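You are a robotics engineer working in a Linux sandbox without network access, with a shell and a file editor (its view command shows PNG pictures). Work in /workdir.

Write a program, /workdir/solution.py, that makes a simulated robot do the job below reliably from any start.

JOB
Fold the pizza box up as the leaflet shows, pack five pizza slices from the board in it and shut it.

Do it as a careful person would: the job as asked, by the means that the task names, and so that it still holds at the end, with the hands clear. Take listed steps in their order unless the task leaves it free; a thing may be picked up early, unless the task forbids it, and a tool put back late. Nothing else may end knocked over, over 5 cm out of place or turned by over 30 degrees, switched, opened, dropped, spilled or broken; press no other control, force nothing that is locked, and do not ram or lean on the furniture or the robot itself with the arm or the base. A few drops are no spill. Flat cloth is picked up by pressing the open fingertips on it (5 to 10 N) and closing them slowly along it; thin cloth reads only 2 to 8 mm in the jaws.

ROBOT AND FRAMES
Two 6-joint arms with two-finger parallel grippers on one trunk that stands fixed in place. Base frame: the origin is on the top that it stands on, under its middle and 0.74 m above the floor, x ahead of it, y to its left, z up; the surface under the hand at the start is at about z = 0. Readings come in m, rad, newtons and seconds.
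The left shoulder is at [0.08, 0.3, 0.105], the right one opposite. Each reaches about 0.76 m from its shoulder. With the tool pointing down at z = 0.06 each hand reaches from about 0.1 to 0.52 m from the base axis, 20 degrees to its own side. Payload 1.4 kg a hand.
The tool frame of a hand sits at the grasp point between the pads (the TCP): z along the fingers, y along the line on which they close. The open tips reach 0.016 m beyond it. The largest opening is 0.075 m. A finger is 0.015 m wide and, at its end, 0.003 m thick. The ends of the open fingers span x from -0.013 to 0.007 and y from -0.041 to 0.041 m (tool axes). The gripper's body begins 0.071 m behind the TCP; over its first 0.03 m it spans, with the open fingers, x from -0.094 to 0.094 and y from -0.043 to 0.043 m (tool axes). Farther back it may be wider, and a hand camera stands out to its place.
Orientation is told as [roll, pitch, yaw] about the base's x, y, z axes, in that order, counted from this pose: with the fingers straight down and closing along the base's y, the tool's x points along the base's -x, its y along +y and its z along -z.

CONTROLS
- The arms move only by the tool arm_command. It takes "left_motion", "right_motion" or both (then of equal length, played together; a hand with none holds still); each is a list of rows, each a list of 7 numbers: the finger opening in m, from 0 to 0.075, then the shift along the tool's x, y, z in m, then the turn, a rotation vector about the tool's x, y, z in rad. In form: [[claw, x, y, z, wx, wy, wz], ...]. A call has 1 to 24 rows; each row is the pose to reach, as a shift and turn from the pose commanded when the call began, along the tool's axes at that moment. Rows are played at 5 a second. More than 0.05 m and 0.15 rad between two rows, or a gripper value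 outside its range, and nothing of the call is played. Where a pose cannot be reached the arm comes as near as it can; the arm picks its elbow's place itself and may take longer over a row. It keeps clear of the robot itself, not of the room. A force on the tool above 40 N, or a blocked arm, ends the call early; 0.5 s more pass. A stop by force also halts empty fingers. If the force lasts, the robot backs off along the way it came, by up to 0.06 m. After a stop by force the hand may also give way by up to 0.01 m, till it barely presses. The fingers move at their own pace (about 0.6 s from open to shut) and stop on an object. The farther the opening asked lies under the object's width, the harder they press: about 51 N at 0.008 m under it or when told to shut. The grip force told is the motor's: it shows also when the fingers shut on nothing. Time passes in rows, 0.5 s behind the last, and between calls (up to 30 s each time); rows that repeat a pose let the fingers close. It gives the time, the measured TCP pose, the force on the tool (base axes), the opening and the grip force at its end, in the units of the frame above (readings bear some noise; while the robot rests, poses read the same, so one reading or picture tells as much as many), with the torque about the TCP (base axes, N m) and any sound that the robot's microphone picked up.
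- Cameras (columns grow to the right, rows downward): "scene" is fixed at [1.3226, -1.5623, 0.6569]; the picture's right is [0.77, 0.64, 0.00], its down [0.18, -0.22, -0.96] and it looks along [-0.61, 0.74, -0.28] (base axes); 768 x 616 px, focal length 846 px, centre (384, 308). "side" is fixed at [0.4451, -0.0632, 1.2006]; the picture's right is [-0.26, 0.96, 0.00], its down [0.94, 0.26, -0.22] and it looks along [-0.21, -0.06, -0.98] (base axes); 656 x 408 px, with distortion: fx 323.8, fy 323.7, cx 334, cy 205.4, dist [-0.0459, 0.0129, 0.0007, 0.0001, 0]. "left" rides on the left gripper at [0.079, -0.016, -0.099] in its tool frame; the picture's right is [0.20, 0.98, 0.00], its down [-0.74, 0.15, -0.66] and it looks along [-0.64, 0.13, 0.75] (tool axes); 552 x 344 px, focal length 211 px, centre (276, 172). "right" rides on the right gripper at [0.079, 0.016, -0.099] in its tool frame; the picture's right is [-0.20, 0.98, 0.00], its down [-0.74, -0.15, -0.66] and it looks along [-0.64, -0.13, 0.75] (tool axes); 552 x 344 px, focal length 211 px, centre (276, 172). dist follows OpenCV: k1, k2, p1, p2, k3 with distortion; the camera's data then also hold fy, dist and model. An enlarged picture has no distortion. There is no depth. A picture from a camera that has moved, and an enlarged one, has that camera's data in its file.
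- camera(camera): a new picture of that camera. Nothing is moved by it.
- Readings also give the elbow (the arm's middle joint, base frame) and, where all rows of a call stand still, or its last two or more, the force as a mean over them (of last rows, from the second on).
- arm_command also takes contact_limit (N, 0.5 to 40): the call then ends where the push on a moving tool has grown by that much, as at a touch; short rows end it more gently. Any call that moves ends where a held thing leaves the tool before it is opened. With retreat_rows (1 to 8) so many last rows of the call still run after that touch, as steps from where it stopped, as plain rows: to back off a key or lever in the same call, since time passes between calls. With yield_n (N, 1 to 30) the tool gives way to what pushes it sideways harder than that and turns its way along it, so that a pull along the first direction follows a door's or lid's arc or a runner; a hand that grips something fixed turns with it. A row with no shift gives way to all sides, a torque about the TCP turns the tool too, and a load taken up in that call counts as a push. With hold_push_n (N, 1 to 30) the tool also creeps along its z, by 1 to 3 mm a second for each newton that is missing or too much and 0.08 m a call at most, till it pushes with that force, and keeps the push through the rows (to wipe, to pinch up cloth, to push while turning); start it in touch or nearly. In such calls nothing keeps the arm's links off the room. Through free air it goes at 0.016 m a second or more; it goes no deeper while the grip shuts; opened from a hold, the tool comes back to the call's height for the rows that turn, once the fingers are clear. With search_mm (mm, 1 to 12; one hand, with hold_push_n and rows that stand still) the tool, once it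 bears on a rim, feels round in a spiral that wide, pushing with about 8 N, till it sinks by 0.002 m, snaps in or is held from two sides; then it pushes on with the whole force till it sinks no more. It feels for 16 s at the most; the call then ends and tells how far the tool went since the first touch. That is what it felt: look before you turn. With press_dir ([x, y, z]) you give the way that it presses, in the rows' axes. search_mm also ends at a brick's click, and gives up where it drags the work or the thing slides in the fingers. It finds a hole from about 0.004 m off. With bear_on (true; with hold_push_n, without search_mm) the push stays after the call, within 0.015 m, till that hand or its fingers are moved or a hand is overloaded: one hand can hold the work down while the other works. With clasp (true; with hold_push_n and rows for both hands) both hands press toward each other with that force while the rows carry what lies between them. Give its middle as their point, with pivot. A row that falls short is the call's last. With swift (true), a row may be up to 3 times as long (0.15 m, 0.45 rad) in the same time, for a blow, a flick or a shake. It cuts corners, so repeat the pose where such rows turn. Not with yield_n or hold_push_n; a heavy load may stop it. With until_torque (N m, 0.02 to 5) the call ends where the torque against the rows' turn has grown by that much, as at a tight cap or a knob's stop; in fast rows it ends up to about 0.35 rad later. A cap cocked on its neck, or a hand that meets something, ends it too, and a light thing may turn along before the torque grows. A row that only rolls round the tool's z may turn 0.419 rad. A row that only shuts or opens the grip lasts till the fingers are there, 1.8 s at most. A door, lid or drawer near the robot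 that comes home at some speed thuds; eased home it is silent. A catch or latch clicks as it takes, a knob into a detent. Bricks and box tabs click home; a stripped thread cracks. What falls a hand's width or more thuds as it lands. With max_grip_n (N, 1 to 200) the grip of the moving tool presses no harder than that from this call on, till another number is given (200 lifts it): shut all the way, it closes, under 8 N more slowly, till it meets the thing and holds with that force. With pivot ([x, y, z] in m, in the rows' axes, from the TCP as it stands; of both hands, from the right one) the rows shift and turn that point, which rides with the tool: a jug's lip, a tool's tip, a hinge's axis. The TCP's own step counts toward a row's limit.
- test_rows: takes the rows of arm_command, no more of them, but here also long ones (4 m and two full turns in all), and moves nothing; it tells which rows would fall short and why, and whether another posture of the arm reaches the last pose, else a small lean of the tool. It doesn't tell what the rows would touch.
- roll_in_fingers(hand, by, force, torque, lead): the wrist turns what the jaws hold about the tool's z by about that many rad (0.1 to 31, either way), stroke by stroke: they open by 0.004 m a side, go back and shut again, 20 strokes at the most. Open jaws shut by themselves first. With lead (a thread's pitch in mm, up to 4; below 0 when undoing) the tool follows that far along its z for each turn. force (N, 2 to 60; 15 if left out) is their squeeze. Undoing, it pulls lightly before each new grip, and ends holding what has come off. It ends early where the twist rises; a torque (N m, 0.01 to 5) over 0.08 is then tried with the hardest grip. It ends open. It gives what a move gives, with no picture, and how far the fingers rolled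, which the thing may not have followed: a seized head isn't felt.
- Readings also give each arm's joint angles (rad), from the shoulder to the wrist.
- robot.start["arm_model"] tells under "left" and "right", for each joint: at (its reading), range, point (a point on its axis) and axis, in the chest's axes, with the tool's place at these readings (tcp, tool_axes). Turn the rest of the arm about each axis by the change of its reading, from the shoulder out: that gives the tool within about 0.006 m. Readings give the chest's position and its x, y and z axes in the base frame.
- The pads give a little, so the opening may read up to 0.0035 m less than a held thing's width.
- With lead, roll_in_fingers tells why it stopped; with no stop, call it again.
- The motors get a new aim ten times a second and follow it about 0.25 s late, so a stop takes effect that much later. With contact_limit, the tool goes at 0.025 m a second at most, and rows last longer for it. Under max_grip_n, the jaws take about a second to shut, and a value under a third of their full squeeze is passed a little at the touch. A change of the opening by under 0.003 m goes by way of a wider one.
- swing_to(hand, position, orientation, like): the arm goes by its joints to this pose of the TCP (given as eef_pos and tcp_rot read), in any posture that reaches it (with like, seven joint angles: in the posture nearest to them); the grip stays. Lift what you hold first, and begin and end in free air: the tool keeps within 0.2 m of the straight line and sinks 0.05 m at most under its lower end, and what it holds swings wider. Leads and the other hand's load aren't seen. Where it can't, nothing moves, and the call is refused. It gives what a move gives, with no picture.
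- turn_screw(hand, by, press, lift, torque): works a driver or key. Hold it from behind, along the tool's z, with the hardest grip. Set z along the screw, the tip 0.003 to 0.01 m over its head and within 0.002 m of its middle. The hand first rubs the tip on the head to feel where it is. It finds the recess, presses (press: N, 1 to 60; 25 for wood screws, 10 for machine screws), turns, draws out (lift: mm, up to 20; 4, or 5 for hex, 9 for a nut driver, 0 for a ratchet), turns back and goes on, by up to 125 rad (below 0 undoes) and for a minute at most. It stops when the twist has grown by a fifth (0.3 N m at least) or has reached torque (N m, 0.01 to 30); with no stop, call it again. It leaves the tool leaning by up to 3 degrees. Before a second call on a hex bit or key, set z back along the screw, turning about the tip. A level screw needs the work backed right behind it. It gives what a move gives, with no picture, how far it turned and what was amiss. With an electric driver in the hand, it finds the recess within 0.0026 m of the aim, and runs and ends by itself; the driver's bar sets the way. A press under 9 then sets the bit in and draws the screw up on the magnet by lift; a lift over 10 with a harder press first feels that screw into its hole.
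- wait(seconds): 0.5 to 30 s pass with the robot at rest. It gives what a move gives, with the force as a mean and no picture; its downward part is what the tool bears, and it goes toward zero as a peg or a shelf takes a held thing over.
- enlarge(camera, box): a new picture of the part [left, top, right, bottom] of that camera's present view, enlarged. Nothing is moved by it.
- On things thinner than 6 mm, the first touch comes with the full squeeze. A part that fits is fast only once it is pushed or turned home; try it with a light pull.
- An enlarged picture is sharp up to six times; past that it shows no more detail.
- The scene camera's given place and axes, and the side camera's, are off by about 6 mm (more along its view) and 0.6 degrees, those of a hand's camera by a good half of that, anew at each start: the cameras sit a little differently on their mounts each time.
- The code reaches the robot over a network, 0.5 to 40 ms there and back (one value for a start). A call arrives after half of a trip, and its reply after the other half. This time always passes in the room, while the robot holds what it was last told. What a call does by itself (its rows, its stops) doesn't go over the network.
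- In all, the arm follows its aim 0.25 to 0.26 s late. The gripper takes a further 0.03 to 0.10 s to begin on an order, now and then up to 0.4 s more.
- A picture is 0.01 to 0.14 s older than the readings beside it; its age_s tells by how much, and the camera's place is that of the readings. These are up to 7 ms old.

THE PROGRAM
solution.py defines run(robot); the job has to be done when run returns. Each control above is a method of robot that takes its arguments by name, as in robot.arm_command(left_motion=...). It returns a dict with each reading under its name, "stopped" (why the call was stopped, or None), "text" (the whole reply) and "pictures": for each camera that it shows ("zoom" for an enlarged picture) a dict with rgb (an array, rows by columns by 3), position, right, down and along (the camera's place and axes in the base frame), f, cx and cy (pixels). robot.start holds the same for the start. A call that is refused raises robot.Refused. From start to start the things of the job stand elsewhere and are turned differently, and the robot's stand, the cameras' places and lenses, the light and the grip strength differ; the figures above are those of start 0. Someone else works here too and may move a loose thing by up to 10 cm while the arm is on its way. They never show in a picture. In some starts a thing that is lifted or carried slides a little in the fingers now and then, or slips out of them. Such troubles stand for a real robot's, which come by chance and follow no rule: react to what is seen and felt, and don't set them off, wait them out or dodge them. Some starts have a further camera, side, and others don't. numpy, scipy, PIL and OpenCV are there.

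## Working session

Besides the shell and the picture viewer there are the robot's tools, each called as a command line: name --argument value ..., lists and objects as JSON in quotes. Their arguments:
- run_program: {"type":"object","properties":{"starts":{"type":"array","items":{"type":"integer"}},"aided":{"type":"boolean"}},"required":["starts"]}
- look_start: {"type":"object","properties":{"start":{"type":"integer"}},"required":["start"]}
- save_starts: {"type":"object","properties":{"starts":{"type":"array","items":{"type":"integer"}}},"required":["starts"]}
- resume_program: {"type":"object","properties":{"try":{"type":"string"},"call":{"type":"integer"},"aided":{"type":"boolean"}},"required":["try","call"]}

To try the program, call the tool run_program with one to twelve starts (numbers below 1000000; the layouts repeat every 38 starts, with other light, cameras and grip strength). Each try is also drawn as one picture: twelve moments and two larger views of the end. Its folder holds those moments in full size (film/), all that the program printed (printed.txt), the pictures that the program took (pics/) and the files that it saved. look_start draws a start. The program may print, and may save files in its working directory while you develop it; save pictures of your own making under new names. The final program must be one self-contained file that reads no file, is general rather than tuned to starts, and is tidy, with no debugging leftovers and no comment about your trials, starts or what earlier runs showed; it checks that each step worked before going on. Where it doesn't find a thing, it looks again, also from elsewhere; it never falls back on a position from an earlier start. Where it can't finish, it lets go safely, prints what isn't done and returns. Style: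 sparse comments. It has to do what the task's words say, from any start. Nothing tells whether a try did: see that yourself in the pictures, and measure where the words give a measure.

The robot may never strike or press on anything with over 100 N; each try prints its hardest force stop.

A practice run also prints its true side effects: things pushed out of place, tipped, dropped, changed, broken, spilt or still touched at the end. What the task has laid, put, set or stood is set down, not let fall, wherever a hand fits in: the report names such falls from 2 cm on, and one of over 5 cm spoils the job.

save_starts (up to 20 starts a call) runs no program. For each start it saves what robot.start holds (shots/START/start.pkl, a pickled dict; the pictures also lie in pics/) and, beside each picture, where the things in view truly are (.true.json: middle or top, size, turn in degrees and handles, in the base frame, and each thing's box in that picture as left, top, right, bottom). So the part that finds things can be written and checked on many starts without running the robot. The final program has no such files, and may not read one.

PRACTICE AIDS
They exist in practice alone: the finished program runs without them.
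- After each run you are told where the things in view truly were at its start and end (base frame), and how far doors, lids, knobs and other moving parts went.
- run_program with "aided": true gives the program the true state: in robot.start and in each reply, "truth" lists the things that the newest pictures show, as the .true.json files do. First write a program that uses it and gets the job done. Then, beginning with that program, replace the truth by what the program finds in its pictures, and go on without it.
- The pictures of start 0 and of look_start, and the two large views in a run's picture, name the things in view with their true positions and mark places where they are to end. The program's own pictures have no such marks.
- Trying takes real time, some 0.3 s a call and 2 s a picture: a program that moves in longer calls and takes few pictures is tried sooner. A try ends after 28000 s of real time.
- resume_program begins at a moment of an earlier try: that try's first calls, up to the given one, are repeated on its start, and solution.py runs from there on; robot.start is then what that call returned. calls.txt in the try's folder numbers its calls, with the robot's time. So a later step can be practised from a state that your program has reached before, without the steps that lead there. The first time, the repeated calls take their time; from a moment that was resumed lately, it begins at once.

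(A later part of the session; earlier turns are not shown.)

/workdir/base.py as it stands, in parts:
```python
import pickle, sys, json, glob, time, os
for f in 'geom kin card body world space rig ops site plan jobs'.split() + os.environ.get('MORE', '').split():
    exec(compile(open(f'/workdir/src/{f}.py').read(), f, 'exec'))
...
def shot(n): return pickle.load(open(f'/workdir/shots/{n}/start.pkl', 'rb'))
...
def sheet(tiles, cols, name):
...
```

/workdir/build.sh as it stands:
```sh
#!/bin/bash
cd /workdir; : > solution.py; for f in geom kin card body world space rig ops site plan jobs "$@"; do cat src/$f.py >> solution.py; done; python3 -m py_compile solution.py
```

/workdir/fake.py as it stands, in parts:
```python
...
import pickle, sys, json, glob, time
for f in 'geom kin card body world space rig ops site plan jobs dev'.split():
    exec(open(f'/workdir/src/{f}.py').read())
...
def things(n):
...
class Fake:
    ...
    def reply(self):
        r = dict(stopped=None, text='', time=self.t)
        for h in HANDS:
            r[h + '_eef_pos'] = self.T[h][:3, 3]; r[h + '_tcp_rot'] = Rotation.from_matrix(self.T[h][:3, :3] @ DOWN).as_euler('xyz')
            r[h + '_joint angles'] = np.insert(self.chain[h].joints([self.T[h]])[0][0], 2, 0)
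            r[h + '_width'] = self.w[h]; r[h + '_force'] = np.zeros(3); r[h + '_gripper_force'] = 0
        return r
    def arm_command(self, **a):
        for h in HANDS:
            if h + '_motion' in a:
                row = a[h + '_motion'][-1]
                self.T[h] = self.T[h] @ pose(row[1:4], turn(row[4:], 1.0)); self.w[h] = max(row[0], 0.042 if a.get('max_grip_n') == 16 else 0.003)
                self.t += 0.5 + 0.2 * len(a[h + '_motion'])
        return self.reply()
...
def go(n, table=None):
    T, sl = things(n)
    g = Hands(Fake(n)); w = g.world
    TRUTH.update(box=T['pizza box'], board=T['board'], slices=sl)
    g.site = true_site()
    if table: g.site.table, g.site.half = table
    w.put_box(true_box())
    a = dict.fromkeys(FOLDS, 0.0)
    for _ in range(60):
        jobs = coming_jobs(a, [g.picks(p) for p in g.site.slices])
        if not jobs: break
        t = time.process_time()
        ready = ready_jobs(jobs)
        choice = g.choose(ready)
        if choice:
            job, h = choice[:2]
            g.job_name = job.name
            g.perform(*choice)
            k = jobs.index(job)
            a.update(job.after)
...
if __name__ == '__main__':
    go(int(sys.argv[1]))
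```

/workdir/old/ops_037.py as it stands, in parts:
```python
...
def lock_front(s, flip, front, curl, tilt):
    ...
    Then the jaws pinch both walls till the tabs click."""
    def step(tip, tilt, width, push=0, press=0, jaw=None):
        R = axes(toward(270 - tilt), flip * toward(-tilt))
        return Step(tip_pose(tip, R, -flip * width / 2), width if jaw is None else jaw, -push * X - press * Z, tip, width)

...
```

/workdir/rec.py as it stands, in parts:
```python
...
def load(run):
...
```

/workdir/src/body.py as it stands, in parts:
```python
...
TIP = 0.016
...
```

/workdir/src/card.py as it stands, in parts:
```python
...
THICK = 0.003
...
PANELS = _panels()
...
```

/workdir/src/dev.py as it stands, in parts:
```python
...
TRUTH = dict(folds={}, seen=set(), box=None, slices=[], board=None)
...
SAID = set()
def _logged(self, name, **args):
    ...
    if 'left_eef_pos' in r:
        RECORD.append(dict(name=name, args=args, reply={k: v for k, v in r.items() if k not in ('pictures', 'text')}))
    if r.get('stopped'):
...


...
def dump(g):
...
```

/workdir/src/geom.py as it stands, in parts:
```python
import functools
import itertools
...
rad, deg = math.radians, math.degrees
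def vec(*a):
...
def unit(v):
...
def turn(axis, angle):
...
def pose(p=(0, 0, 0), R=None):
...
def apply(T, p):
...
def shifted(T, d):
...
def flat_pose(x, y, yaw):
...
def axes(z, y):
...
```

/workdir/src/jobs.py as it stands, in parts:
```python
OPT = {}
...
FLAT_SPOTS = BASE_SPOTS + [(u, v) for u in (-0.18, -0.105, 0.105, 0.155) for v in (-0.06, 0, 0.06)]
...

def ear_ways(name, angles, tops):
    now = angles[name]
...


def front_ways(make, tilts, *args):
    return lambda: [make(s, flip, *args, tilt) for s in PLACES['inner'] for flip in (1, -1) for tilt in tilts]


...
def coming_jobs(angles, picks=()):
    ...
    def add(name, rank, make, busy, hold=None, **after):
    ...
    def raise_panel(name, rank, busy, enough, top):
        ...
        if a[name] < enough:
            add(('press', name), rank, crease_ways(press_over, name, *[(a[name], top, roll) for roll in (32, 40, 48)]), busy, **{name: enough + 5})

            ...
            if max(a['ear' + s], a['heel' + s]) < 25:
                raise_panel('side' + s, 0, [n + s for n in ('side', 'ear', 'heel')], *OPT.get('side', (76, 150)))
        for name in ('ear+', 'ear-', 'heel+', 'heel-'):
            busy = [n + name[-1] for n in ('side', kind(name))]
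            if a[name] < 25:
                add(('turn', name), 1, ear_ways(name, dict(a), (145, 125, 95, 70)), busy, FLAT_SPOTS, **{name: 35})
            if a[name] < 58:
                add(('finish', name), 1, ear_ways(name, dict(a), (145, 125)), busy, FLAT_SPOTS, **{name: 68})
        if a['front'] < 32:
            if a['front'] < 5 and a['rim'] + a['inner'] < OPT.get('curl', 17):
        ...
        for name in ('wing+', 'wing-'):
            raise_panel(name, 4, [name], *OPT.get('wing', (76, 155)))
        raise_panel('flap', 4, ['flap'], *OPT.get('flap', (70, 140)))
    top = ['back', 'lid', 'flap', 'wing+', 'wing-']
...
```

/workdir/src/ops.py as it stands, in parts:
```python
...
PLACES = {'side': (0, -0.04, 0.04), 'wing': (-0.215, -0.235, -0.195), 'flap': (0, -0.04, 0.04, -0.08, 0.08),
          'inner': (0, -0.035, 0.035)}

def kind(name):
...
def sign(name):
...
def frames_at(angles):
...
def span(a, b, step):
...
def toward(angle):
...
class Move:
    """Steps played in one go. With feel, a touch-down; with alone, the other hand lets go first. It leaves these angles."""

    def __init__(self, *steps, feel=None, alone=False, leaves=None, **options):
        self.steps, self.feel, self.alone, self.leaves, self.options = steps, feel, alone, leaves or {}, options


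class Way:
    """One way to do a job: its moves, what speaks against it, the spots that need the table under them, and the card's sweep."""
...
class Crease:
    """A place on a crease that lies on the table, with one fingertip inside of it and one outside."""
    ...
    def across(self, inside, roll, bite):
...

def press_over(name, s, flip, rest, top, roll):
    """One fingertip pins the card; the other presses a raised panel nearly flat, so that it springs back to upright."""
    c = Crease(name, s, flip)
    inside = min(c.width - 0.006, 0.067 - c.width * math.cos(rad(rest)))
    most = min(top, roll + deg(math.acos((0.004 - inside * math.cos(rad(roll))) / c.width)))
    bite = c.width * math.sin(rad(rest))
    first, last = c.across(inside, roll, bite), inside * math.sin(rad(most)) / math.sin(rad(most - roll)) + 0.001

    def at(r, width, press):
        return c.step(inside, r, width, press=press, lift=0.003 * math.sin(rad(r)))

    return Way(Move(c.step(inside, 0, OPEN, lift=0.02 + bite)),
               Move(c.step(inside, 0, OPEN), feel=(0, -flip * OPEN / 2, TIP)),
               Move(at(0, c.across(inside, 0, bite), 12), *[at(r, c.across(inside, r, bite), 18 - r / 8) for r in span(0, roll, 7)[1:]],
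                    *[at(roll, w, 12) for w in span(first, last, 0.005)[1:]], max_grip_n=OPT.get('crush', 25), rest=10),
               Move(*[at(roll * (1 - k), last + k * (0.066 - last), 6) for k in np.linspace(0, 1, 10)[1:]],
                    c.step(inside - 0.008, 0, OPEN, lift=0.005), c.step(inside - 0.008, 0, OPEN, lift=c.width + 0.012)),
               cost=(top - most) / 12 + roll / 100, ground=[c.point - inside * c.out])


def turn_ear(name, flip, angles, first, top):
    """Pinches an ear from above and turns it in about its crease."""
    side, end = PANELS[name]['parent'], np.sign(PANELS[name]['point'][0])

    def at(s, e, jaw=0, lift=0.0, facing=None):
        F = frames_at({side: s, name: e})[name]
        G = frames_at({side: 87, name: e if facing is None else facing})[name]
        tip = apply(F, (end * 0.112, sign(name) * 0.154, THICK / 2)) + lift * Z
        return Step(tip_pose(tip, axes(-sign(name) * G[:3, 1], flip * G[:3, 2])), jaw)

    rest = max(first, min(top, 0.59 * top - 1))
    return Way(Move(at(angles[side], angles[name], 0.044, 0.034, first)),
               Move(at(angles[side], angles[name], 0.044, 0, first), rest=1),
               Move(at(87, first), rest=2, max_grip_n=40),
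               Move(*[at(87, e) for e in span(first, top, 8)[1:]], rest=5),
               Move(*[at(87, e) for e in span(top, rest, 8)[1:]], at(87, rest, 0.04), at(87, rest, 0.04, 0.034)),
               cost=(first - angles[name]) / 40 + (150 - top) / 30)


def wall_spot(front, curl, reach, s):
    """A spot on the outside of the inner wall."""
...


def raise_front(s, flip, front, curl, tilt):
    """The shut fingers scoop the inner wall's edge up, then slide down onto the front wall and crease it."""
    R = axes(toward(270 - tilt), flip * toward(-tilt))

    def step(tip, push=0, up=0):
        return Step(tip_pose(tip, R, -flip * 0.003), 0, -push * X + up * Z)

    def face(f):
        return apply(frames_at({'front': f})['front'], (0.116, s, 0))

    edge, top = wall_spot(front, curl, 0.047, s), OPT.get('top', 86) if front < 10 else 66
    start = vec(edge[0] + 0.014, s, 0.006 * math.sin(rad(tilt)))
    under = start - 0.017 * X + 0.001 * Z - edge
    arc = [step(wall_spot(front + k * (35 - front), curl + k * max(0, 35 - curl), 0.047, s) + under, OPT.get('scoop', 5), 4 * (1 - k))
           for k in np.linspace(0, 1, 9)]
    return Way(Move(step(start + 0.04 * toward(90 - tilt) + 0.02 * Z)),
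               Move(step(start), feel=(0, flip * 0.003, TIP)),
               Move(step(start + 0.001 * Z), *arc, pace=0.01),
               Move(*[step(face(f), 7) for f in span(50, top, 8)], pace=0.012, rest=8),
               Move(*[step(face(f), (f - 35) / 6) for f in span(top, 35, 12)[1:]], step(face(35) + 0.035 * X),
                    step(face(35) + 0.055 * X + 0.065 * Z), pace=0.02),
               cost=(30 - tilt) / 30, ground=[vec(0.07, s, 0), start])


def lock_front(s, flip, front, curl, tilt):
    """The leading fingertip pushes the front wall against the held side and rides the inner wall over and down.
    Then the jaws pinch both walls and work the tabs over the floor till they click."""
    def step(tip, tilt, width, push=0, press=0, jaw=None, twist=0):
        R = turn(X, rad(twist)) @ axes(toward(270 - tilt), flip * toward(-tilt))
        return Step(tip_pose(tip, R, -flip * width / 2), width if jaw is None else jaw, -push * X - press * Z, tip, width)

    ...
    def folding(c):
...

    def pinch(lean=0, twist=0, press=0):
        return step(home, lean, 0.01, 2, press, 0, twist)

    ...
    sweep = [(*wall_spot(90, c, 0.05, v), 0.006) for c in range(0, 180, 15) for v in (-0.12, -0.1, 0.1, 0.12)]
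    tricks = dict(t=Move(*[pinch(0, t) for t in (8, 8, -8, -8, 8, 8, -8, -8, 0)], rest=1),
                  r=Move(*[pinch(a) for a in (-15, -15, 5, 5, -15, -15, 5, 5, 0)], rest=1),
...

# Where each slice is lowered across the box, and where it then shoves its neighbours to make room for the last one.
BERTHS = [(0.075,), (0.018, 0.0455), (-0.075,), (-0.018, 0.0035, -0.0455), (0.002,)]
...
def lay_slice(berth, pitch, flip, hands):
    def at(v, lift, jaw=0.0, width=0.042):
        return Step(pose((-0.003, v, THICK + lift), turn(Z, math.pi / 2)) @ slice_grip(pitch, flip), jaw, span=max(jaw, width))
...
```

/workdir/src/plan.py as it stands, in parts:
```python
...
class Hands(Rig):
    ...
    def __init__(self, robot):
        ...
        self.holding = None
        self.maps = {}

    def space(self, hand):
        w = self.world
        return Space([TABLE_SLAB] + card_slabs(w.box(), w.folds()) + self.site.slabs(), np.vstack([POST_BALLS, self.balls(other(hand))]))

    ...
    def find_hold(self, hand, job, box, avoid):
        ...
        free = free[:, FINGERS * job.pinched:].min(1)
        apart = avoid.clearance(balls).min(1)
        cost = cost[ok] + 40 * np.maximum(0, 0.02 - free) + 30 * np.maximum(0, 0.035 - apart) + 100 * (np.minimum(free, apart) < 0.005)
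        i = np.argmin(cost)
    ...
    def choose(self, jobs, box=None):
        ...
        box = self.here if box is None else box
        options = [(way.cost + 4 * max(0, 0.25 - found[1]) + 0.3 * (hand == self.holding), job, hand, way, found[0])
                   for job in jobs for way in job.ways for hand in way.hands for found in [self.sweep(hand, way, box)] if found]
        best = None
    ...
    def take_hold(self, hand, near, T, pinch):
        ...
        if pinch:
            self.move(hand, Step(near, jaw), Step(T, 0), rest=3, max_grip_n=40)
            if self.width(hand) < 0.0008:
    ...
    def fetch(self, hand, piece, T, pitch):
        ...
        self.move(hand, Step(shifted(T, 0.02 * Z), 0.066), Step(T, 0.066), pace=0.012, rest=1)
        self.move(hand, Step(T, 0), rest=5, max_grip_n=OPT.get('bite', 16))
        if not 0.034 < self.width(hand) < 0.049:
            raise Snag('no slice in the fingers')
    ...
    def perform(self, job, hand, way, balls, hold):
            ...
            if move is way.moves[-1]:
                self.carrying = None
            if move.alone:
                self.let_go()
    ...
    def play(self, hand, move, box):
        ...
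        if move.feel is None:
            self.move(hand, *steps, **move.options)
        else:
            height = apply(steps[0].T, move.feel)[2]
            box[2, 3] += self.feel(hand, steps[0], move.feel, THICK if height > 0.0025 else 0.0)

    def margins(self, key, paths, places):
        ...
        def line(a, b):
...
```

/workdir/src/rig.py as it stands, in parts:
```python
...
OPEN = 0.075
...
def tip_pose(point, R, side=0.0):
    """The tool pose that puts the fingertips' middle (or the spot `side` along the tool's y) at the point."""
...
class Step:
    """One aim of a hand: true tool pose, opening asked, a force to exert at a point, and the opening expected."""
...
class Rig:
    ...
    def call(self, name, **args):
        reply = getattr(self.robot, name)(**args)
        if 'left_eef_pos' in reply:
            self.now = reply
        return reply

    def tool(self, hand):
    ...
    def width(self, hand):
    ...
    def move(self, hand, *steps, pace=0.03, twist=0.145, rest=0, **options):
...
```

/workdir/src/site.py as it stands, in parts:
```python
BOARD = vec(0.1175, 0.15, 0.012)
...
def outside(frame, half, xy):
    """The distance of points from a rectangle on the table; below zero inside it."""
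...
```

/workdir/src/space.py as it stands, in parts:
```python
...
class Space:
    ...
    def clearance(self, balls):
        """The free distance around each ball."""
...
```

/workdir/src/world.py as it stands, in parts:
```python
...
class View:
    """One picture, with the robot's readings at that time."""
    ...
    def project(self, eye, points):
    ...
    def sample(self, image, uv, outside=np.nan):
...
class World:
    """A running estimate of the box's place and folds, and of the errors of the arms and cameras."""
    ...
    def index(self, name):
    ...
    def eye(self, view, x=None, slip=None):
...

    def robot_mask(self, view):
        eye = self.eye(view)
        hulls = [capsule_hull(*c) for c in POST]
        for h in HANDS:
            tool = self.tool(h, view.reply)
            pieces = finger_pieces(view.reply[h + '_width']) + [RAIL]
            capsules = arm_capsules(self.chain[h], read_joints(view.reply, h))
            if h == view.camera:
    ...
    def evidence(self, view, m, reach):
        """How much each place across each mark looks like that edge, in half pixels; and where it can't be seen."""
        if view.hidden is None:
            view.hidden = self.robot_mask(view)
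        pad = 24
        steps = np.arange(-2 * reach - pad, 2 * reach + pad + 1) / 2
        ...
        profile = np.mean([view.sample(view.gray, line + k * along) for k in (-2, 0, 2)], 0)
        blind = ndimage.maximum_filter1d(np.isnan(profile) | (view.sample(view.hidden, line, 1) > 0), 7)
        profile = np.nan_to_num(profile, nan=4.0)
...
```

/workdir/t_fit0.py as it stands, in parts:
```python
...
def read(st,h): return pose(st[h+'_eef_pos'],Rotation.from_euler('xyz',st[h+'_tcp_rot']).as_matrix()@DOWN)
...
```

View /workdir/pics/m.png

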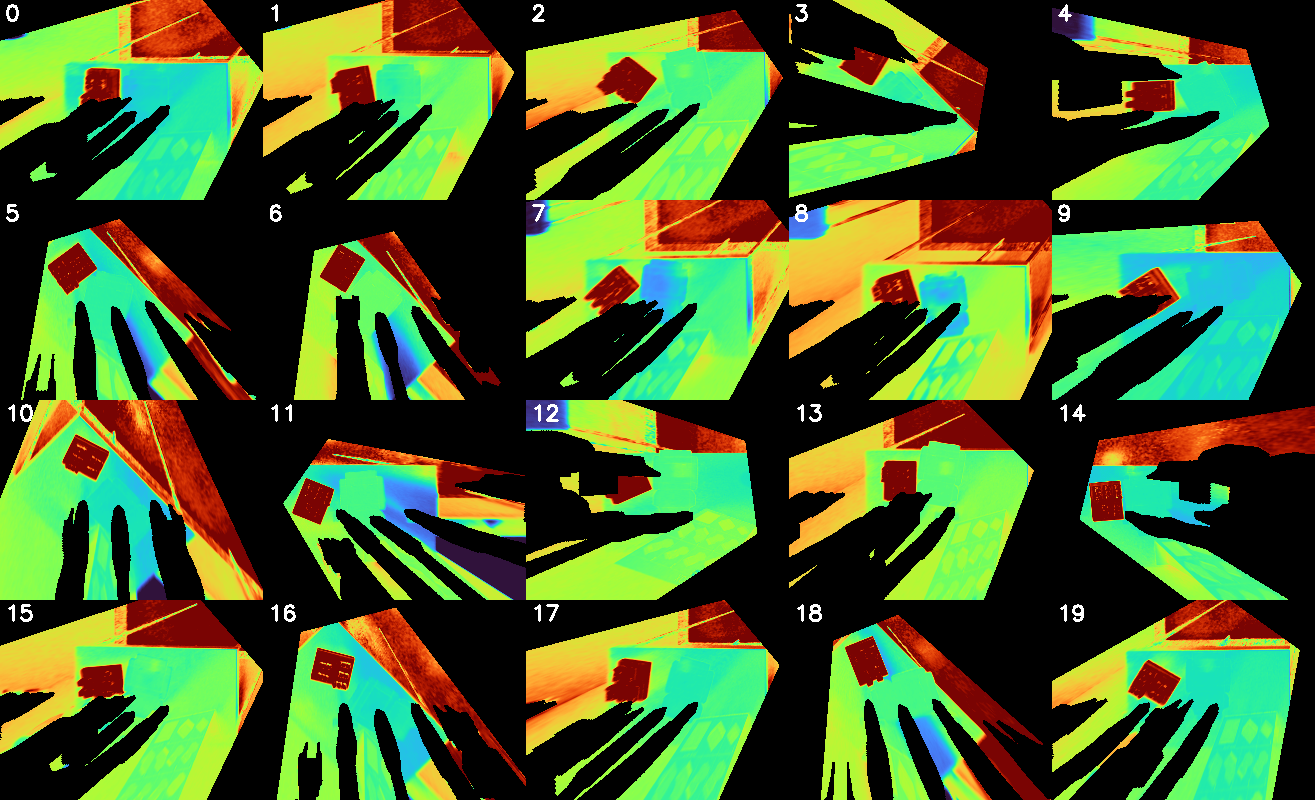

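```bash
cd /workdir; cat > t_tab2.py <<'E'
exec(open('base.py').read())
res=0.005
xs=np.arange(0.9,-0.3,-res); ys=np.arange(0.8,-0.8,-res)
P=np.stack([*np.meshgrid(xs,ys,indexing='ij'),np.zeros((len(xs),len(ys)))],-1)
tiles=[]
for n in (0,3,4,5,10,11,13,14,16,19):
  s=shot(n); w=World(s)
  for cams in (['side'],['left','right']):
    im=np.zeros(P.shape,np.uint8)
    for c in cams:
        v=View(c,s['pictures'][c],s)
        uv,d=v.project(w.eye(v),P)
        top=v.sample(v.rgb.astype(np.float32),uv); top[d<0.05]=np.nan
        ok=~np.isnan(top[...,0])&~(v.sample(w.robot_mask(v),uv,1)>0)
        im[ok]=top[ok]
    for x in (0,0.5): cv2.line(im,(0,int((0.9-x)/res)),(6,int((0.9-x)/res)),(255,0,0),2)
    cv2.putText(im,str(n),(5,20),0,0.7,(255,255,0),2)
    tiles.append(im)
sheet(tiles,4,'pics/m.png')
E
python3 t_tab2.py
```

```text
(no output)
```

View /workdir/pics/m.png

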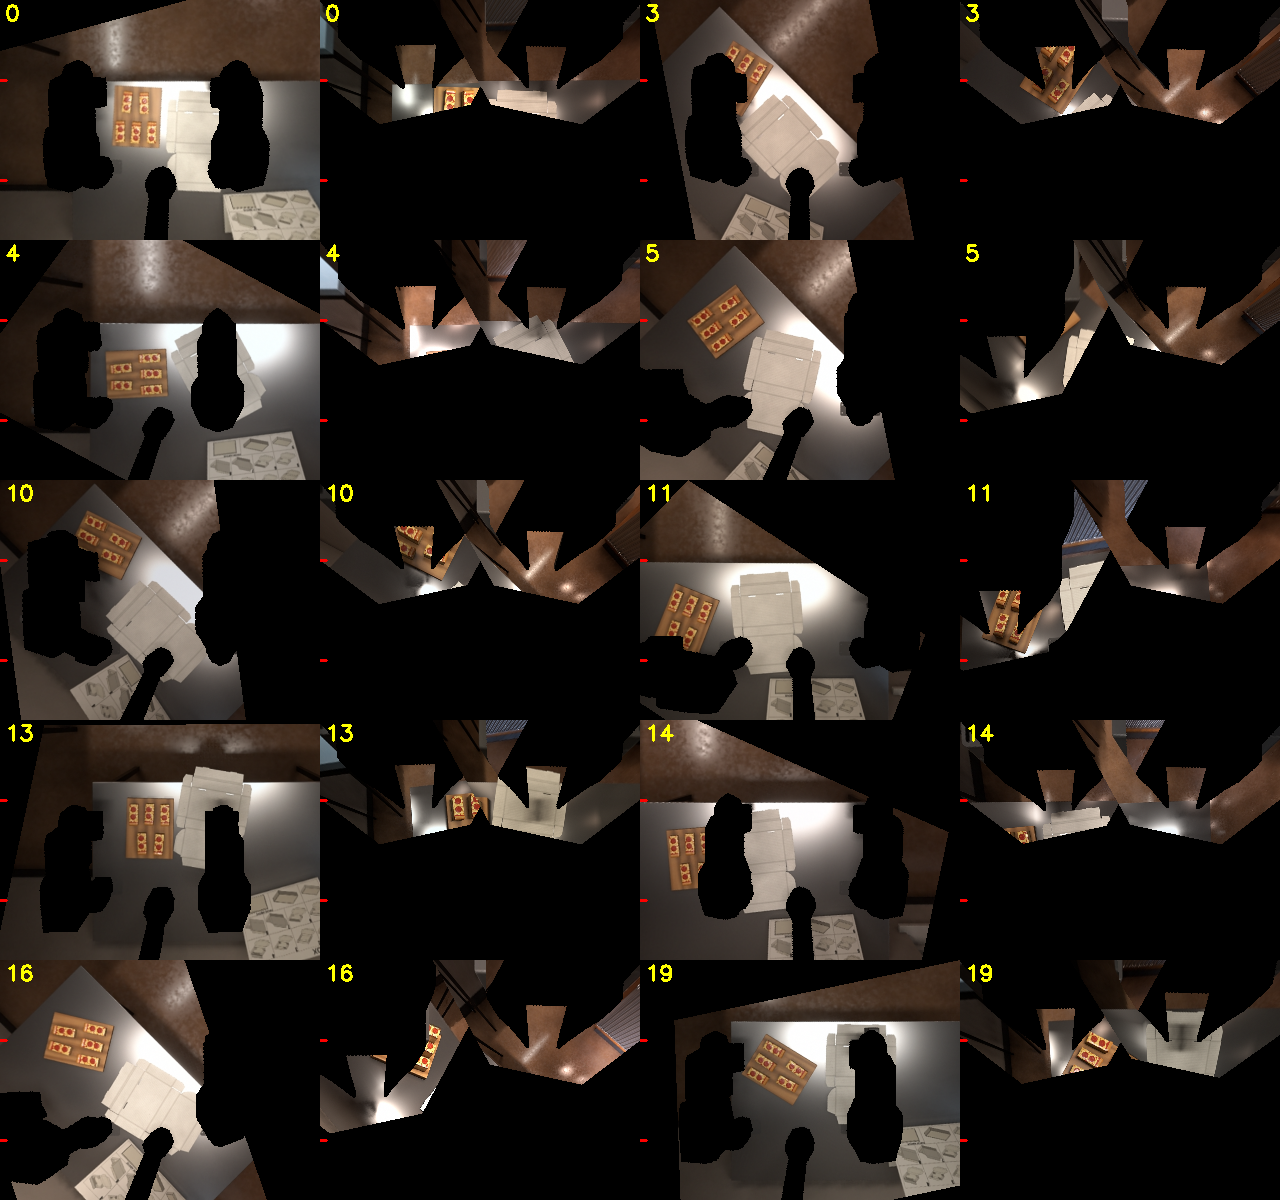

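```bash
cd /workdir; cat > src/sight.py <<'E'


class Plan:
    """A level raster in a frame's x and y, onto which pictures are laid."""

    def __init__(self, frame, low, high, cell, height=0.0):
        self.frame, self.low, self.cell = frame, vec(*low), cell
        self.xy = np.stack(np.meshgrid(*[np.arange(a, b + cell / 2, cell) for a, b in zip(low, high)], indexing='ij'), -1)
        self.points = apply(frame, np.insert(self.xy, 2, height, 2))

    def lay(self, world, view):
        """The log colours of the cells, and which of them are in sight."""
        uv, depth = view.project(world.eye(view), self.points)
        colour = view.sample(view.log, uv)
        seen = ~np.isnan(colour[..., 0]) & (depth > 0.04) & (view.sample(world.robot_mask(view), uv, 1) == 0)
        return np.nan_to_num(colour, nan=4.0), seen


def warmth(colour):
    return colour[..., 0] - colour[..., 2]


def find_table(world, views, board):
    """The rectangle around the robot that is as grey as its top, with the warmer floor outside."""
    plan = Plan(np.eye(4), (-1, -1), (1, 1), 0.008)
    votes, count = np.zeros((2, *plan.xy.shape[:2]))
    near = (np.linalg.norm(plan.xy - (0.1, 0), axis=2) < 0.5)
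    for view in views:
        colour, seen = plan.lay(world, view)
        seen &= (np.linalg.norm(plan.xy, axis=2) < 0.9) & (plan.xy[..., 0] > -0.1) & (outside(board, BOARD, plan.xy) > 0.02)
        if (seen & near).sum() > 50:
            warm = ndimage.median_filter(warmth(colour), 3)
            grey = min(0.25, np.percentile(warm[seen & near], 30))
            weight = seen * (0.4 if view.camera == 'scene' else 1)
            votes, count = votes + weight * np.clip((grey + 0.17 - warm) / 0.1, -1, 1), count + weight
    votes = votes / (count + 0.3) + 0.5 * (outside(board, BOARD, plan.xy) < 0.02)
    middle, best = len(votes) // 2, (-np.inf,)
    for yaw in np.radians(np.arange(-45, 45, 1.5)):
        at = (plan.xy @ turn(Z, yaw)[:2, :2].T - plan.low) / plan.cell
        turned = ndimage.map_coordinates(votes, np.moveaxis(at, 2, 0), order=1)
        edges = np.array([[middle - 12, middle + 12]] * 2)
        for axis in (1, 0) * 3:
            sums = np.cumsum(np.moveaxis(turned, axis, 0)[:, slice(*edges[1 - axis])].sum(1) + 0.01)
            edges[axis] = np.argmin(sums[:middle - 10]) + 1, middle + 11 + np.argmax(sums[middle + 10:])
        best = max(best, (turned[slice(*edges[0]), slice(*edges[1])].sum(), yaw, (edges - 0.5) * plan.cell - 1), key=lambda b: b[0])
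    _, yaw, edges = best
    return flat_pose(0, 0, yaw) @ pose((*edges.mean(1), 0)), np.diff(edges)[:, 0] / 2
E
sed -i 's/plan jobs "\$@"/plan jobs sight "$@"/' build.sh; sed -i "s/site plan jobs'/site plan jobs sight'/" base.py; sed -i "s/plan jobs dev'/plan jobs sight dev'/" fake.py
python3 - <<'E'
import re
s=open('/workdir/src/world.py').read()
s=s.replace("""    def robot_mask(self, view):
        eye = self.eye(view)""","""    def robot_mask(self, view):
        if view.hidden is None:
            view.hidden = self.draw_robot(view)
        return view.hidden

    def draw_robot(self, view):
        eye = self.eye(view)""")
s=s.replace("""        if view.hidden is None:
            view.hidden = self.robot_mask(view)
        pad = 24""","""        pad = 24""").replace("view.sample(view.hidden, line, 1)","view.sample(self.robot_mask(view), line, 1)")
open('/workdir/src/world.py','w').write(s)
E
cat > t_tab3.py <<'E'
exec(open('base.py').read())
tiles=[]; out={}
for n in range(20):
    s=shot(n); w=World(s); T,sl=things(n)
    b=T.get('board') or dict(centre=np.mean([t['centre'] for t in sl],0),yaw=sl[0]['yaw'])
    board=flat_pose(*b['centre'][:2],rad(b['yaw']))
    vs=[View(c,p,s) for c,p in s['pictures'].items()]
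    t=time.time()
    table,half=find_table(w,vs,board); t=time.time()-t
    table2,half2=find_table(w,[v for v in vs if v.camera!='side'],board)
    out[n]=(table,half)
    plan=Plan(np.eye(4),(-0.3,-0.8),(0.9,0.8),0.006)
    im=np.zeros(plan.points.shape,np.uint8)
    for c in ('scene','left','right','side'):
        col,seen=plan.lay(w,[v for v in vs if v.camera==c][0]); im[seen]=np.clip((np.exp(col[seen])-12)*1.4,0,255)
    for tb,h,c in ((table2,half2,(0,255,255)),(table,half,(0,255,0))):
        q=apply(tb,np.array([(1,1,0),(1,-1,0),(-1,-1,0),(-1,1,0)])*np.r_[h,0])[:,:2]
        cv2.polylines(im,[((q-plan.low)/plan.cell)[:,::-1].round().astype(np.int32)],True,c,1)
    im=im[::-1,::-1].copy(); cv2.putText(im,str(n),(5,20),0,0.7,(255,255,0),2); tiles.append(im)
print(t); pickle.dump(out,open('tables.pkl','wb'))
sheet(tiles,5,'pics/m.png')
E
python3 t_tab3.py
```

```text
0.3770639896392822
```

View /workdir/pics/m.png

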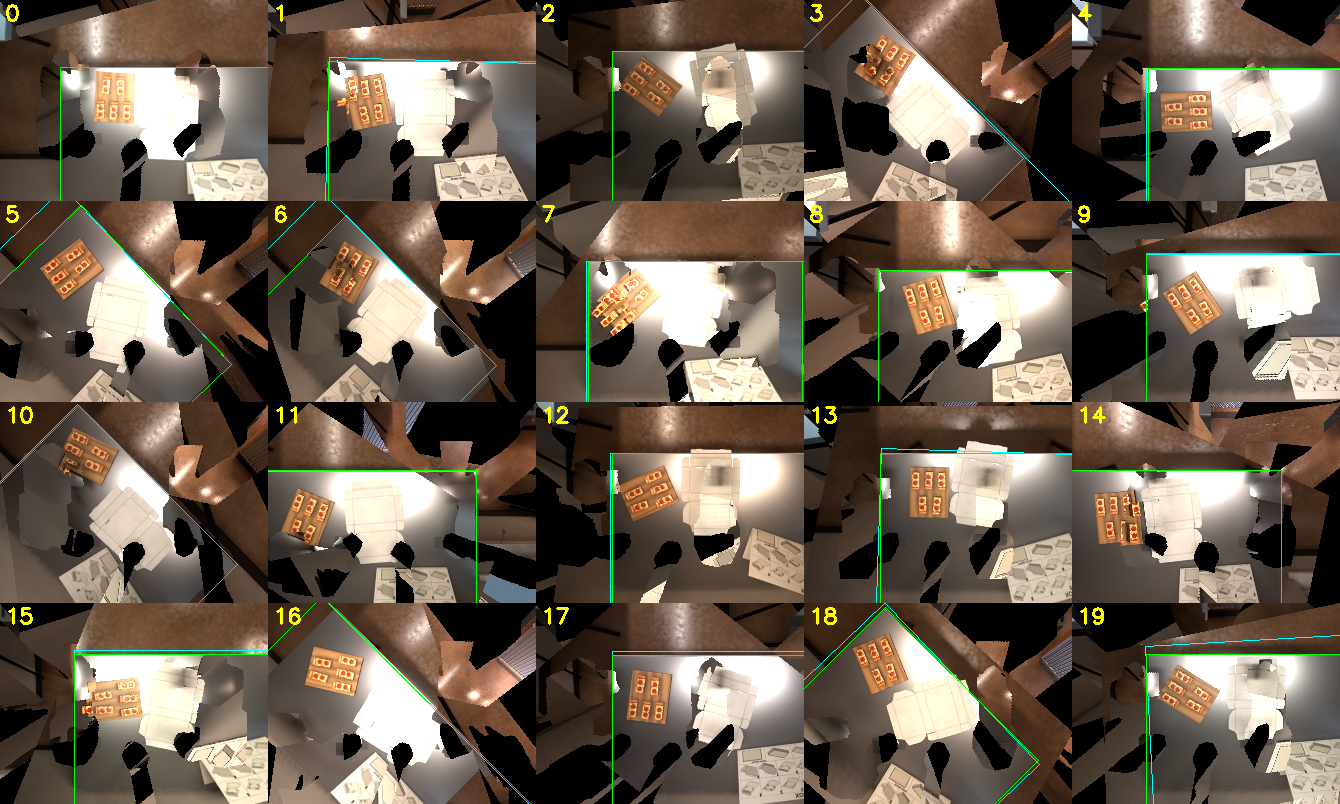

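```bash
cd /workdir; cp src/ops.py old/ops_ctx8.py; cp src/plan.py old/plan_ctx8.py; cp src/jobs.py old/jobs_ctx8.py; python3 - <<'E'
s=open('/workdir/src/ops.py').read()
a=s.index('def press_over'); b=s.index('def wall_spot')
s=s[:a]+'''def press_over(name, s, flip, rest, top, roll):
    """One fingertip pins the card while the other pushes a raised panel over. That one then presses it nearly flat,
    so that it springs back to upright."""
    c = Crease(name, s, flip)
    inside = min(c.width - 0.006, 0.067 - c.width * math.cos(rad(rest)))
    most = roll + deg(math.acos((0.004 - inside * math.cos(rad(roll))) / c.width))
    bite = c.width * math.sin(rad(rest))
    first, last = c.across(inside, roll, bite), inside * math.sin(rad(most)) / math.sin(rad(most - roll)) + 0.001
    arm = inside * math.sin(rad(roll)) / math.sin(rad(most - roll))

    def at(r, width, press):
        return c.step(inside, r, width, press=press, lift=0.003 * math.sin(rad(r)))

    def flat(angle, r, width, force, reach=arm, off=0.0):
        face = math.cos(rad(angle)) * c.out + math.sin(rad(angle)) * Z
        normal = np.cross(face, c.along)
        tip = c.point + THICK / 2 * Z + reach * face + (THICK / 2 + off) * normal
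        R = turn(c.along, rad(r)) @ axes(-Z, flip * c.out)
        return Step(tip_pose(tip, R, flip * width / 2), width, -force * unit(normal + OPT.get('plumb', 0.8) * Z), tip)

    low, wide = 180 - top, 0.042
    start = [Move(c.step(inside, 0, OPEN, lift=0.02 + bite)),
             Move(c.step(inside, 0, OPEN), feel=(0, -flip * OPEN / 2, TIP)),
             Move(at(0, c.across(inside, 0, bite), 12), *[at(r, c.across(inside, r, bite), 18 - r / 8) for r in span(0, roll, 7)[1:]],
                  *[at(roll, w, 12) for w in span(first, last, 0.005)[1:]], max_grip_n=OPT.get('crush', 25), rest=2)]
    if not OPT.get('flat', 1):
        return Way(*start, Move(at(roll, last, 12), rest=8),
                   Move(*[at(roll * (1 - k), last + k * (0.066 - last), 6) for k in np.linspace(0, 1, 10)[1:]],
                        c.step(inside - 0.008, 0, OPEN, lift=0.005), c.step(inside - 0.008, 0, OPEN, lift=c.width + 0.012)),
                   cost=(150 - most) / 12 + roll / 100, ground=[c.point - inside * c.out])
    force = OPT.get('force', 8)
    return Way(*start,
               Move(*[flat(most + k * (top - most) / 2, roll * (1 - k), last + k * (wide - last), force) for k in np.linspace(0, 1, 8)[1:]],
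                    *[flat(a, 0, wide, force) for a in span((most + top) / 2, top, 5)[1:]], rest=6, leaves={name: top}),
               Move(*[flat(a, 0, 0.06, force * (a - 85) / 80) for a in span(top, 95, 12)[1:]], flat(75, 0, 0.06, 0),
                    Step(shifted(flat(75, 0, 0.06, 0).T, 0.04 * Z), 0.06), leaves={name: sprung(top)}),
               cost=(140 - most) / 15, ground=[c.point - inside * c.out])


def sprung(angle):
    """Where a crease comes to rest after it was bent this far."""
    return 0.59 * (angle - 15)


FINGER_EDGE = np.vstack([np.linspace((x0, 0, 0), (x1, 0, -0.048), 25) for x0, x1 in ((0.0065, 0.007), (-0.004, -0.052))])


def tuck(name, flip, pitch, side, now, top):
    """The inner finger sweeps an ear round. Then the jaws squeeze it against its side wall, so that it springs back to square."""
    end, out = np.sign(PANELS[name]['point'][0]), sign(name)
    R = turn(Y, rad(pitch)) @ axes(-Z, flip * out * Y)
    edge = FINGER_EDGE @ R.T
    lead = (-end * edge[edge[:, 2] < 0.019, 0]).max()
    arm, hinge = 0.03, 0.1265 + 0.042 * math.cos(rad(side))

    def at(ahead, pad, width, lift=0.0):
        return Step(tip_pose(vec(end * (0.0758 + ahead + lead), out * pad, 0.028 + lift), R, -flip * width / 2), width)

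    def sweep(e, lift=0.0):
        c, s = math.cos(rad(e)), math.sin(rad(e))
        return at(arm * c + 0.0015 * s, hinge - arm * s + np.interp(e, (70, 110), (0.008, -0.001)), np.interp(e, (0, 60), (0.02, 0.056)), lift)

    jaw = THICK + arm * math.tan(rad(180 - top))
    past, first = at(-arm, hinge - 0.022, 0.056), min(now, 75) - 25
    squeeze = [at(-arm, hinge - 0.022 + k * (0.15 - jaw - hinge), 0.056 + k * (jaw - 0.056)) for k in np.linspace(0, 1, 7)[1:]]
    return Way(Move(sweep(first, 0.036)),
               Move(sweep(first), *map(sweep, span(first, 125, 14)[1:]), past, pace=0.015, rest=1, max_grip_n=OPT.get('nip', 15)),
               Move(*squeeze, rest=7, leaves={name: top}),
               Move(*squeeze[-3::-2], past, *map(sweep, (120, 100, 80, 62)), sweep(62, 0.036), pace=0.018, leaves={name: sprung(top)}),
               cost=abs(pitch) / 50 + 25 * (lead - 0.007))


'''+s[b:]
a=s.index('def raise_front'); b=s.index('def lock_front')
s=s[:a]+'''def raise_front(s, flip, front, curl, tilt):
    """The shut fingers scoop the inner wall's edge up. Once the front wall's crease is broken, they slide down and push that wall."""
    R = axes(toward(270 - tilt), flip * toward(-tilt))

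    def step(tip, push=0, up=0):
        return Step(tip_pose(tip, R, -flip * 0.003), 0, -push * X + up * Z)

    def face(f):
        return apply(frames_at({'front': f})['front'], (0.116, s, 0))

    edge, top, fresh = wall_spot(front, curl, 0.047, s), OPT.get('top', 66), front < 9
    start = vec(edge[0] + 0.014, s, 0.006 * math.sin(rad(tilt)))
    under = start - 0.017 * X + 0.001 * Z - edge
    tips = [wall_spot(front + k * (35 + 6 * fresh - front), curl + k * max(0, 35 - curl), 0.047, s) + under for k in np.linspace(0, 1, 9)]
    moves = [Move(step(start + 0.04 * toward(90 - tilt) + 0.02 * Z)),
             Move(step(start), feel=(0, flip * 0.003, TIP)),
             Move(step(start + 0.001 * Z), *[step(tip, OPT.get('scoop', 5), 4 - k / 2) for k, tip in enumerate(tips)], pace=0.01, rest=3 * fresh)]
    if fresh:
        moves += [Move(step(tips[-1] + 0.02 * X), step(tips[-1] + 0.06 * X + 0.01 * Z), pace=0.015, leaves={'front': 19})]
    else:
        moves += [Move(*[step(face(f), 7) for f in span(50, top, 8)], pace=0.012, rest=8),
                  Move(*[step(face(f), (f - 35) / 6) for f in span(top, 35, 12)[1:]], step(face(35) + 0.035 * X),
                       step(face(35) + 0.055 * X + 0.065 * Z), pace=0.02, leaves={'front': 37})]
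    return Way(*moves, cost=(30 - tilt) / 30, ground=[vec(0.07, s, 0), start])


'''+s[b:]
a=s.index("    tricks = dict(t=Move"); b=s.index('# Where each slice')
s=s[:a]+'''    rock = Move(*[pinch(a) for a in (-15, -15, 5, 5, -15, -15, 5, 5, 0)], rest=1)
    down = [folding(c) for c in span(100, 135, 6)[1:]]
    return Way(Move(Step(shifted(start.T, 0.04 * Z), wide)),
               Move(start, rest=1),
               Move(*map(pushing, span(front, 90, 6)), pace=0.008, rest=2, max_grip_n=200),
               Move(*map(folding, span(curl + 5, 75, 6)), pace=0.005, rest=1),
               Move(*map(folding, (80, 84, 88, 92, 92, 80, 80, 88, 96, 96, 84, 84, 92, 96, 100)), pace=0.005, rest=2),
               Move(*down, rest=1, again=Move(*map(folding, (120, 105, 90, 76, 76, 76, 84, 92, 92, 80, 80, 88, 96, 100, 100)), *down, rest=1),
                    till=lambda reply, hand: reply[hand + '_force'][2] < 18),
               Move(*map(folding, span(135, 160, 7)[1:]), rest=1),
               Move(pinch(-OPT.get('lean', 5)), rest=5),
               Move(*rock.steps, rest=1, again=Move(pinch(press=12), pinch(press=12), *rock.steps, rest=1),
                    till=lambda reply, hand: reply['clicks'] >= 2),
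               Move(pinch(), *[step(home - 0.012 * X + z * Z, 0, 0.034) for z in (0, 0, 0, 0.06)]),
               cost=(20 - tilt) / 30 + abs(s) * 5, ground=[vec(0.07, s, 0)], sweep=sweep)


'''+s[b:]
s=s.replace('''    """Steps played in one go. With feel, a touch-down; with alone, the other hand lets go first. It leaves these angles."""

    def __init__(self, *steps, feel=None, alone=False, leaves=None, **options):
        self.steps, self.feel, self.alone, self.leaves, self.options = steps, feel, alone, leaves or {}, options
''','''    """Steps played in one go, which leave these angles. With feel, a touch-down; with alone, the other hand lets go first.
    The move `again` follows up to three times, till the readings pass the test."""

    def __init__(self, *steps, feel=None, alone=False, leaves=None, till=None, again=None, **options):
        self.steps, self.feel, self.alone, self.leaves, self.options = steps, feel, alone, leaves or {}, options
        self.till, self.again = till, again
''')
s=s.replace("    def pinch(lean=0, twist=0, press=0):\n        return step(home, lean, 0.01, 2, press, 0, twist)","    def pinch(lean=0, press=0):\n        return step(home, lean, 0.01, 2, press, 0)")
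s=s.replace("""    def step(tip, tilt, width, push=0, press=0, jaw=None, twist=0):
        R = turn(X, rad(twist)) @ axes(""","""    def step(tip, tilt, width, push=0, press=0, jaw=None):
        R = axes(""")
s=s.replace("'inner': (0, -0.035, 0.035)}","'inner': (0, -0.035, 0.035, -0.07, 0.07)}")
s=s.replace("def at(v, lift, jaw=0.0, width=0.042):","def at(v, lift, jaw=0.0, width=0.038):")
open('/workdir/src/ops.py','w').write(s)

s=open('/workdir/src/jobs.py').read()
a=s.index('def ear_ways'); b=s.index('def front_ways')
s=s[:a]+'''def ear_ways(name, side, now, top):
    return lambda: [tuck(name, flip, pitch, side, now, top) for flip in (1, -1) for pitch in (0, 20, -20)]


'''+s[b:]
s=s.replace("""            if a[name] < 25:
                add(('turn', name), 1, ear_ways(name, dict(a), (145, 125, 95, 70)), busy, FLAT_SPOTS, **{name: 35})
            if a[name] < 58:
                add(('finish', name), 1, ear_ways(name, dict(a), (145, 125)), busy, FLAT_SPOTS, **{name: 68})
""","""            enough, top = OPT.get(kind(name), {'ear': (66, 158), 'heel': (84, 170)}[kind(name)])
            if a[name] < enough:
                add(('tuck', name), 1, ear_ways(name, a['side' + name[-1]], a[name], top + 5 * (a[name] > 60)), busy, FLAT_SPOTS, **{name: 87})
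""")
s=s.replace("if a['front'] < 32:","if a['front'] < 26:")
s=s.replace("OPT.get('side', (76, 150))","OPT.get('side', (74, 158))").replace("OPT.get('wing', (76, 155))","OPT.get('wing', (74, 163))").replace("OPT.get('flap', (70, 140))","OPT.get('flap', (66, 158))")
s=s.replace("**{name: enough + 5})","**{name: sprung(top)})")
open('/workdir/src/jobs.py','w').write(s)

s=open('/workdir/src/rig.py').read()
s=s.replace("""        if 'left_eef_pos' in reply:
            self.now = reply
""","""        if 'left_eef_pos' in reply:
            self.clicks += sum(line.count('click') for line in reply['text'].splitlines() if line.startswith('heard'))
            self.now = dict(reply, clicks=self.clicks)
""").replace("        self.carrying = None\n        for hand","        self.carrying, self.clicks = None, 0\n        for hand")
open('/workdir/src/rig.py','w').write(s)

s=open('/workdir/src/plan.py').read()
s=s.replace("""            self.move(hand, *steps, **move.options)
""","""            self.move(hand, *steps, **move.options)
            for _ in range(3):
                if move.till and not move.till(self.now, hand):
                    self.play(hand, move.again, box)
""")
s=s.replace("""        self.move(hand, Step(T, 0), rest=5, max_grip_n=OPT.get('bite', 16))
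        if not 0.034 < self.width(hand) < 0.049:""","""        self.move(hand, Step(T, 0), rest=3, max_grip_n=OPT.get('bite', 6.5))
        if not 0.028 < self.width(hand) < 0.049:""")
s=s.replace("""        apart = avoid.clearance(balls).min(1)
""","""        apart = np.minimum(avoid.clearance(balls), avoid.clearance(balls + (0, 0, 0.045, 0)) + 0.004).min(1)
""")
s=s.replace("self.move(hand, Step(near, jaw), Step(T, 0), rest=3, max_grip_n=40)","self.move(hand, Step(near, jaw), Step(T, 0), rest=5, max_grip_n=40)")
s=s.replace("""        self.maps = {}

""","""        self.maps = {}
        self.tries = collections.Counter()
        self.dice = np.random.default_rng(0)

""")
s=s.replace("""        options = [(way.cost + 4 * max(0, 0.25 - found[1]) + 0.3 * (hand == self.holding), job, hand, way, found[0])
""","""        options = [(way.cost + 4 * max(0, 0.25 - found[1]) + 0.3 * (hand == self.holding) + self.tries[job.name] * self.dice.uniform(0, 0.8),
                    job, hand, way, found[0])
""")
open('/workdir/src/plan.py','w').write(s)
s=open('/workdir/src/geom.py').read()
s=s.replace("import functools","import collections\nimport functools",1)
open('/workdir/src/geom.py','w').write(s)
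s=open('/workdir/fake.py').read()
s=s.replace("a.get('max_grip_n') == 16","a.get('max_grip_n') == 6.5").replace("r = dict(stopped=None, text='', time=self.t)","r = dict(stopped=None, text='heard: click', time=self.t)")
s=s.replace("    if table: g.site.table, g.site.half = table\n","    g.site.table, g.site.half = pickle.load(open('/workdir/tables.pkl', 'rb'))[n]\n")
s=s.replace("    TRUTH.update(box=T['pizza box'], board=T['board'], slices=sl)","    TRUTH.update(box=T['pizza box'], board=T.get('board') or dict(centre=np.mean([t['centre'] for t in sl],0),yaw=sl[0]['yaw']), slices=sl)")
s=s.replace("    go(int(sys.argv[1]))","    SAID.add('heard: click'); log = lambda *a: None\n    go(int(sys.argv[1]))")
open('/workdir/fake.py','w').write(s)
E
grep -h "heard" runs/03[89]*/log.txt | sort | uniq -c; (timeout 500 python3 fake.py 1 > f1.txt 2>&1 &  timeout 500 python3 fake.py 5 > f5.txt 2>&1; wait); cat f1.txt | tr '\n' '|'; echo; cat f5.txt | tr '\n' '|'
```

```text
      3    TEXT heard: click, click
      1    TEXT heard: thud
('pry', 'side+') right cost 0.0 t=12 cpu 1.3|('press', 'side+') right cost -1.0 t=23 cpu 0.5|('pry', 'side-') right cost 0.0 t=34 cpu 1.9|('press', 'side-') right cost -1.0 t=45 cpu 0.2|('tuck', 'ear-') right cost -0.0 t=61 cpu 7.2|('tuck', 'heel+') left cost 0.4 t=82 cpu 8.1|('tuck', 'ear+') left cost 0.6 t=104 cpu 4.7|# drag right [ 258. -173.  111.] cpu 13.8|('tuck', 'heel-') right cost -0.0 t=137 cpu 6.2|('pry', 'inner') right cost 0.0 t=153 cpu 3.7|('raise', 'front') left cost 0.0 t=166 cpu 4.9|# drag right [278. -93. 101.] cpu 6.4|('lock', 'front') left cost 1.2 t=214 cpu 4.5|('pry', 'wing-') right cost 0.0 t=231 cpu 1.9|('press', 'wing-') right cost -1.7 t=247 cpu 1.9|('pry', 'flap') right cost 0.0 t=259 cpu 1.6|('press', 'flap') right cost -1.7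 t=276 cpu 3.2|# drag right [298. -93.  91.] cpu 4.9|# drag left [438. -73.  41.] cpu 6.5|('pry', 'wing+') right cost 0.0 t=313 cpu 3.4|('press', 'wing+') right cost -1.7 t=324 cpu 0.2|# drag left [418. -73.  71.] cpu 7.7|# drag right [378. -73. 121.] cpu 6.1|('raise', 'lid') right cost 0.8 t=365 cpu 5.7|('pack0', 'slice') left cost 0.4 t=384 cpu 4.0|('pack1', 'slice') left cost 0.7 t=400 cpu 1.9|('pack2', 'slice') left cost 0.8 t=415 cpu 2.6|('pack3', 'slice') right cost 0.0 t=437 cpu 2.6|('pack4', 'slice') left cost 0.7 t=455 cpu 3.6|# drag left [298. -73. 111.] cpu 11.2|('shut', 'lid') right cost 0.6 t=502 cpu 4.7|
('pry', 'side-') left cost 0.0 t=14 cpu 1.7|('press', 'side-') left cost -1.0 t=25 cpu 0.3|('pry', 'side+') left cost 0.0 t=36 cpu 1.6|('press', 'side+') left cost -1.0 t=47 cpu 0.2|('tuck', 'ear-') right cost -0.0 t=60 cpu 5.0|('tuck', 'ear+') left cost -0.0 t=76 cpu 6.8|('tuck', 'heel-') right cost 0.6 t=97 cpu 7.2|# drag left [232.  87.  47.] cpu 14.4|('tuck', 'heel+') left cost 0.6 t=137 cpu 6.1|('pry', 'inner') left cost 0.0 t=153 cpu 1.6|('raise', 'front') left cost 0.3 t=169 cpu 3.4|('lock', 'front') left cost 0.8 t=201 cpu 3.1|('pry', 'wing-') right cost 0.0 t=214 cpu 1.6|('press', 'wing-') right cost -1.7 t=225 cpu 0.4|# drag left [292. 147.  57.] cpu 3.3|('pry', 'flap') left cost 0.0 t=246 cpu 4.2|('press', 'flap') left cost -1.7 t=257 cpu 0.4|# drag left [332. 107.  57.] cpu 3.7|('pry', 'wing+') right cost 0.0 t=277 cpu 1.7|('press', 'wing+') right cost -1.7 t=288 cpu 0.2|# drag left [332.  87. 137.] cpu 7.0|('raise', 'lid') right cost 0.8 t=314 cpu 4.0|('pack0', 'slice') left cost 0.0 t=333 cpu 6.4|('pack1', 'slice') left cost 0.0 t=350 cpu 1.8|('pack2', 'slice') left cost 0.8 t=365 cpu 1.2|('pack3', 'slice') left cost 0.0 t=391 cpu 3.4|('pack4',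 'slice') left cost 0.0 t=409 cpu 1.5|('shut', 'lid') right cost 1.4 t=441 cpu 5.8|
```

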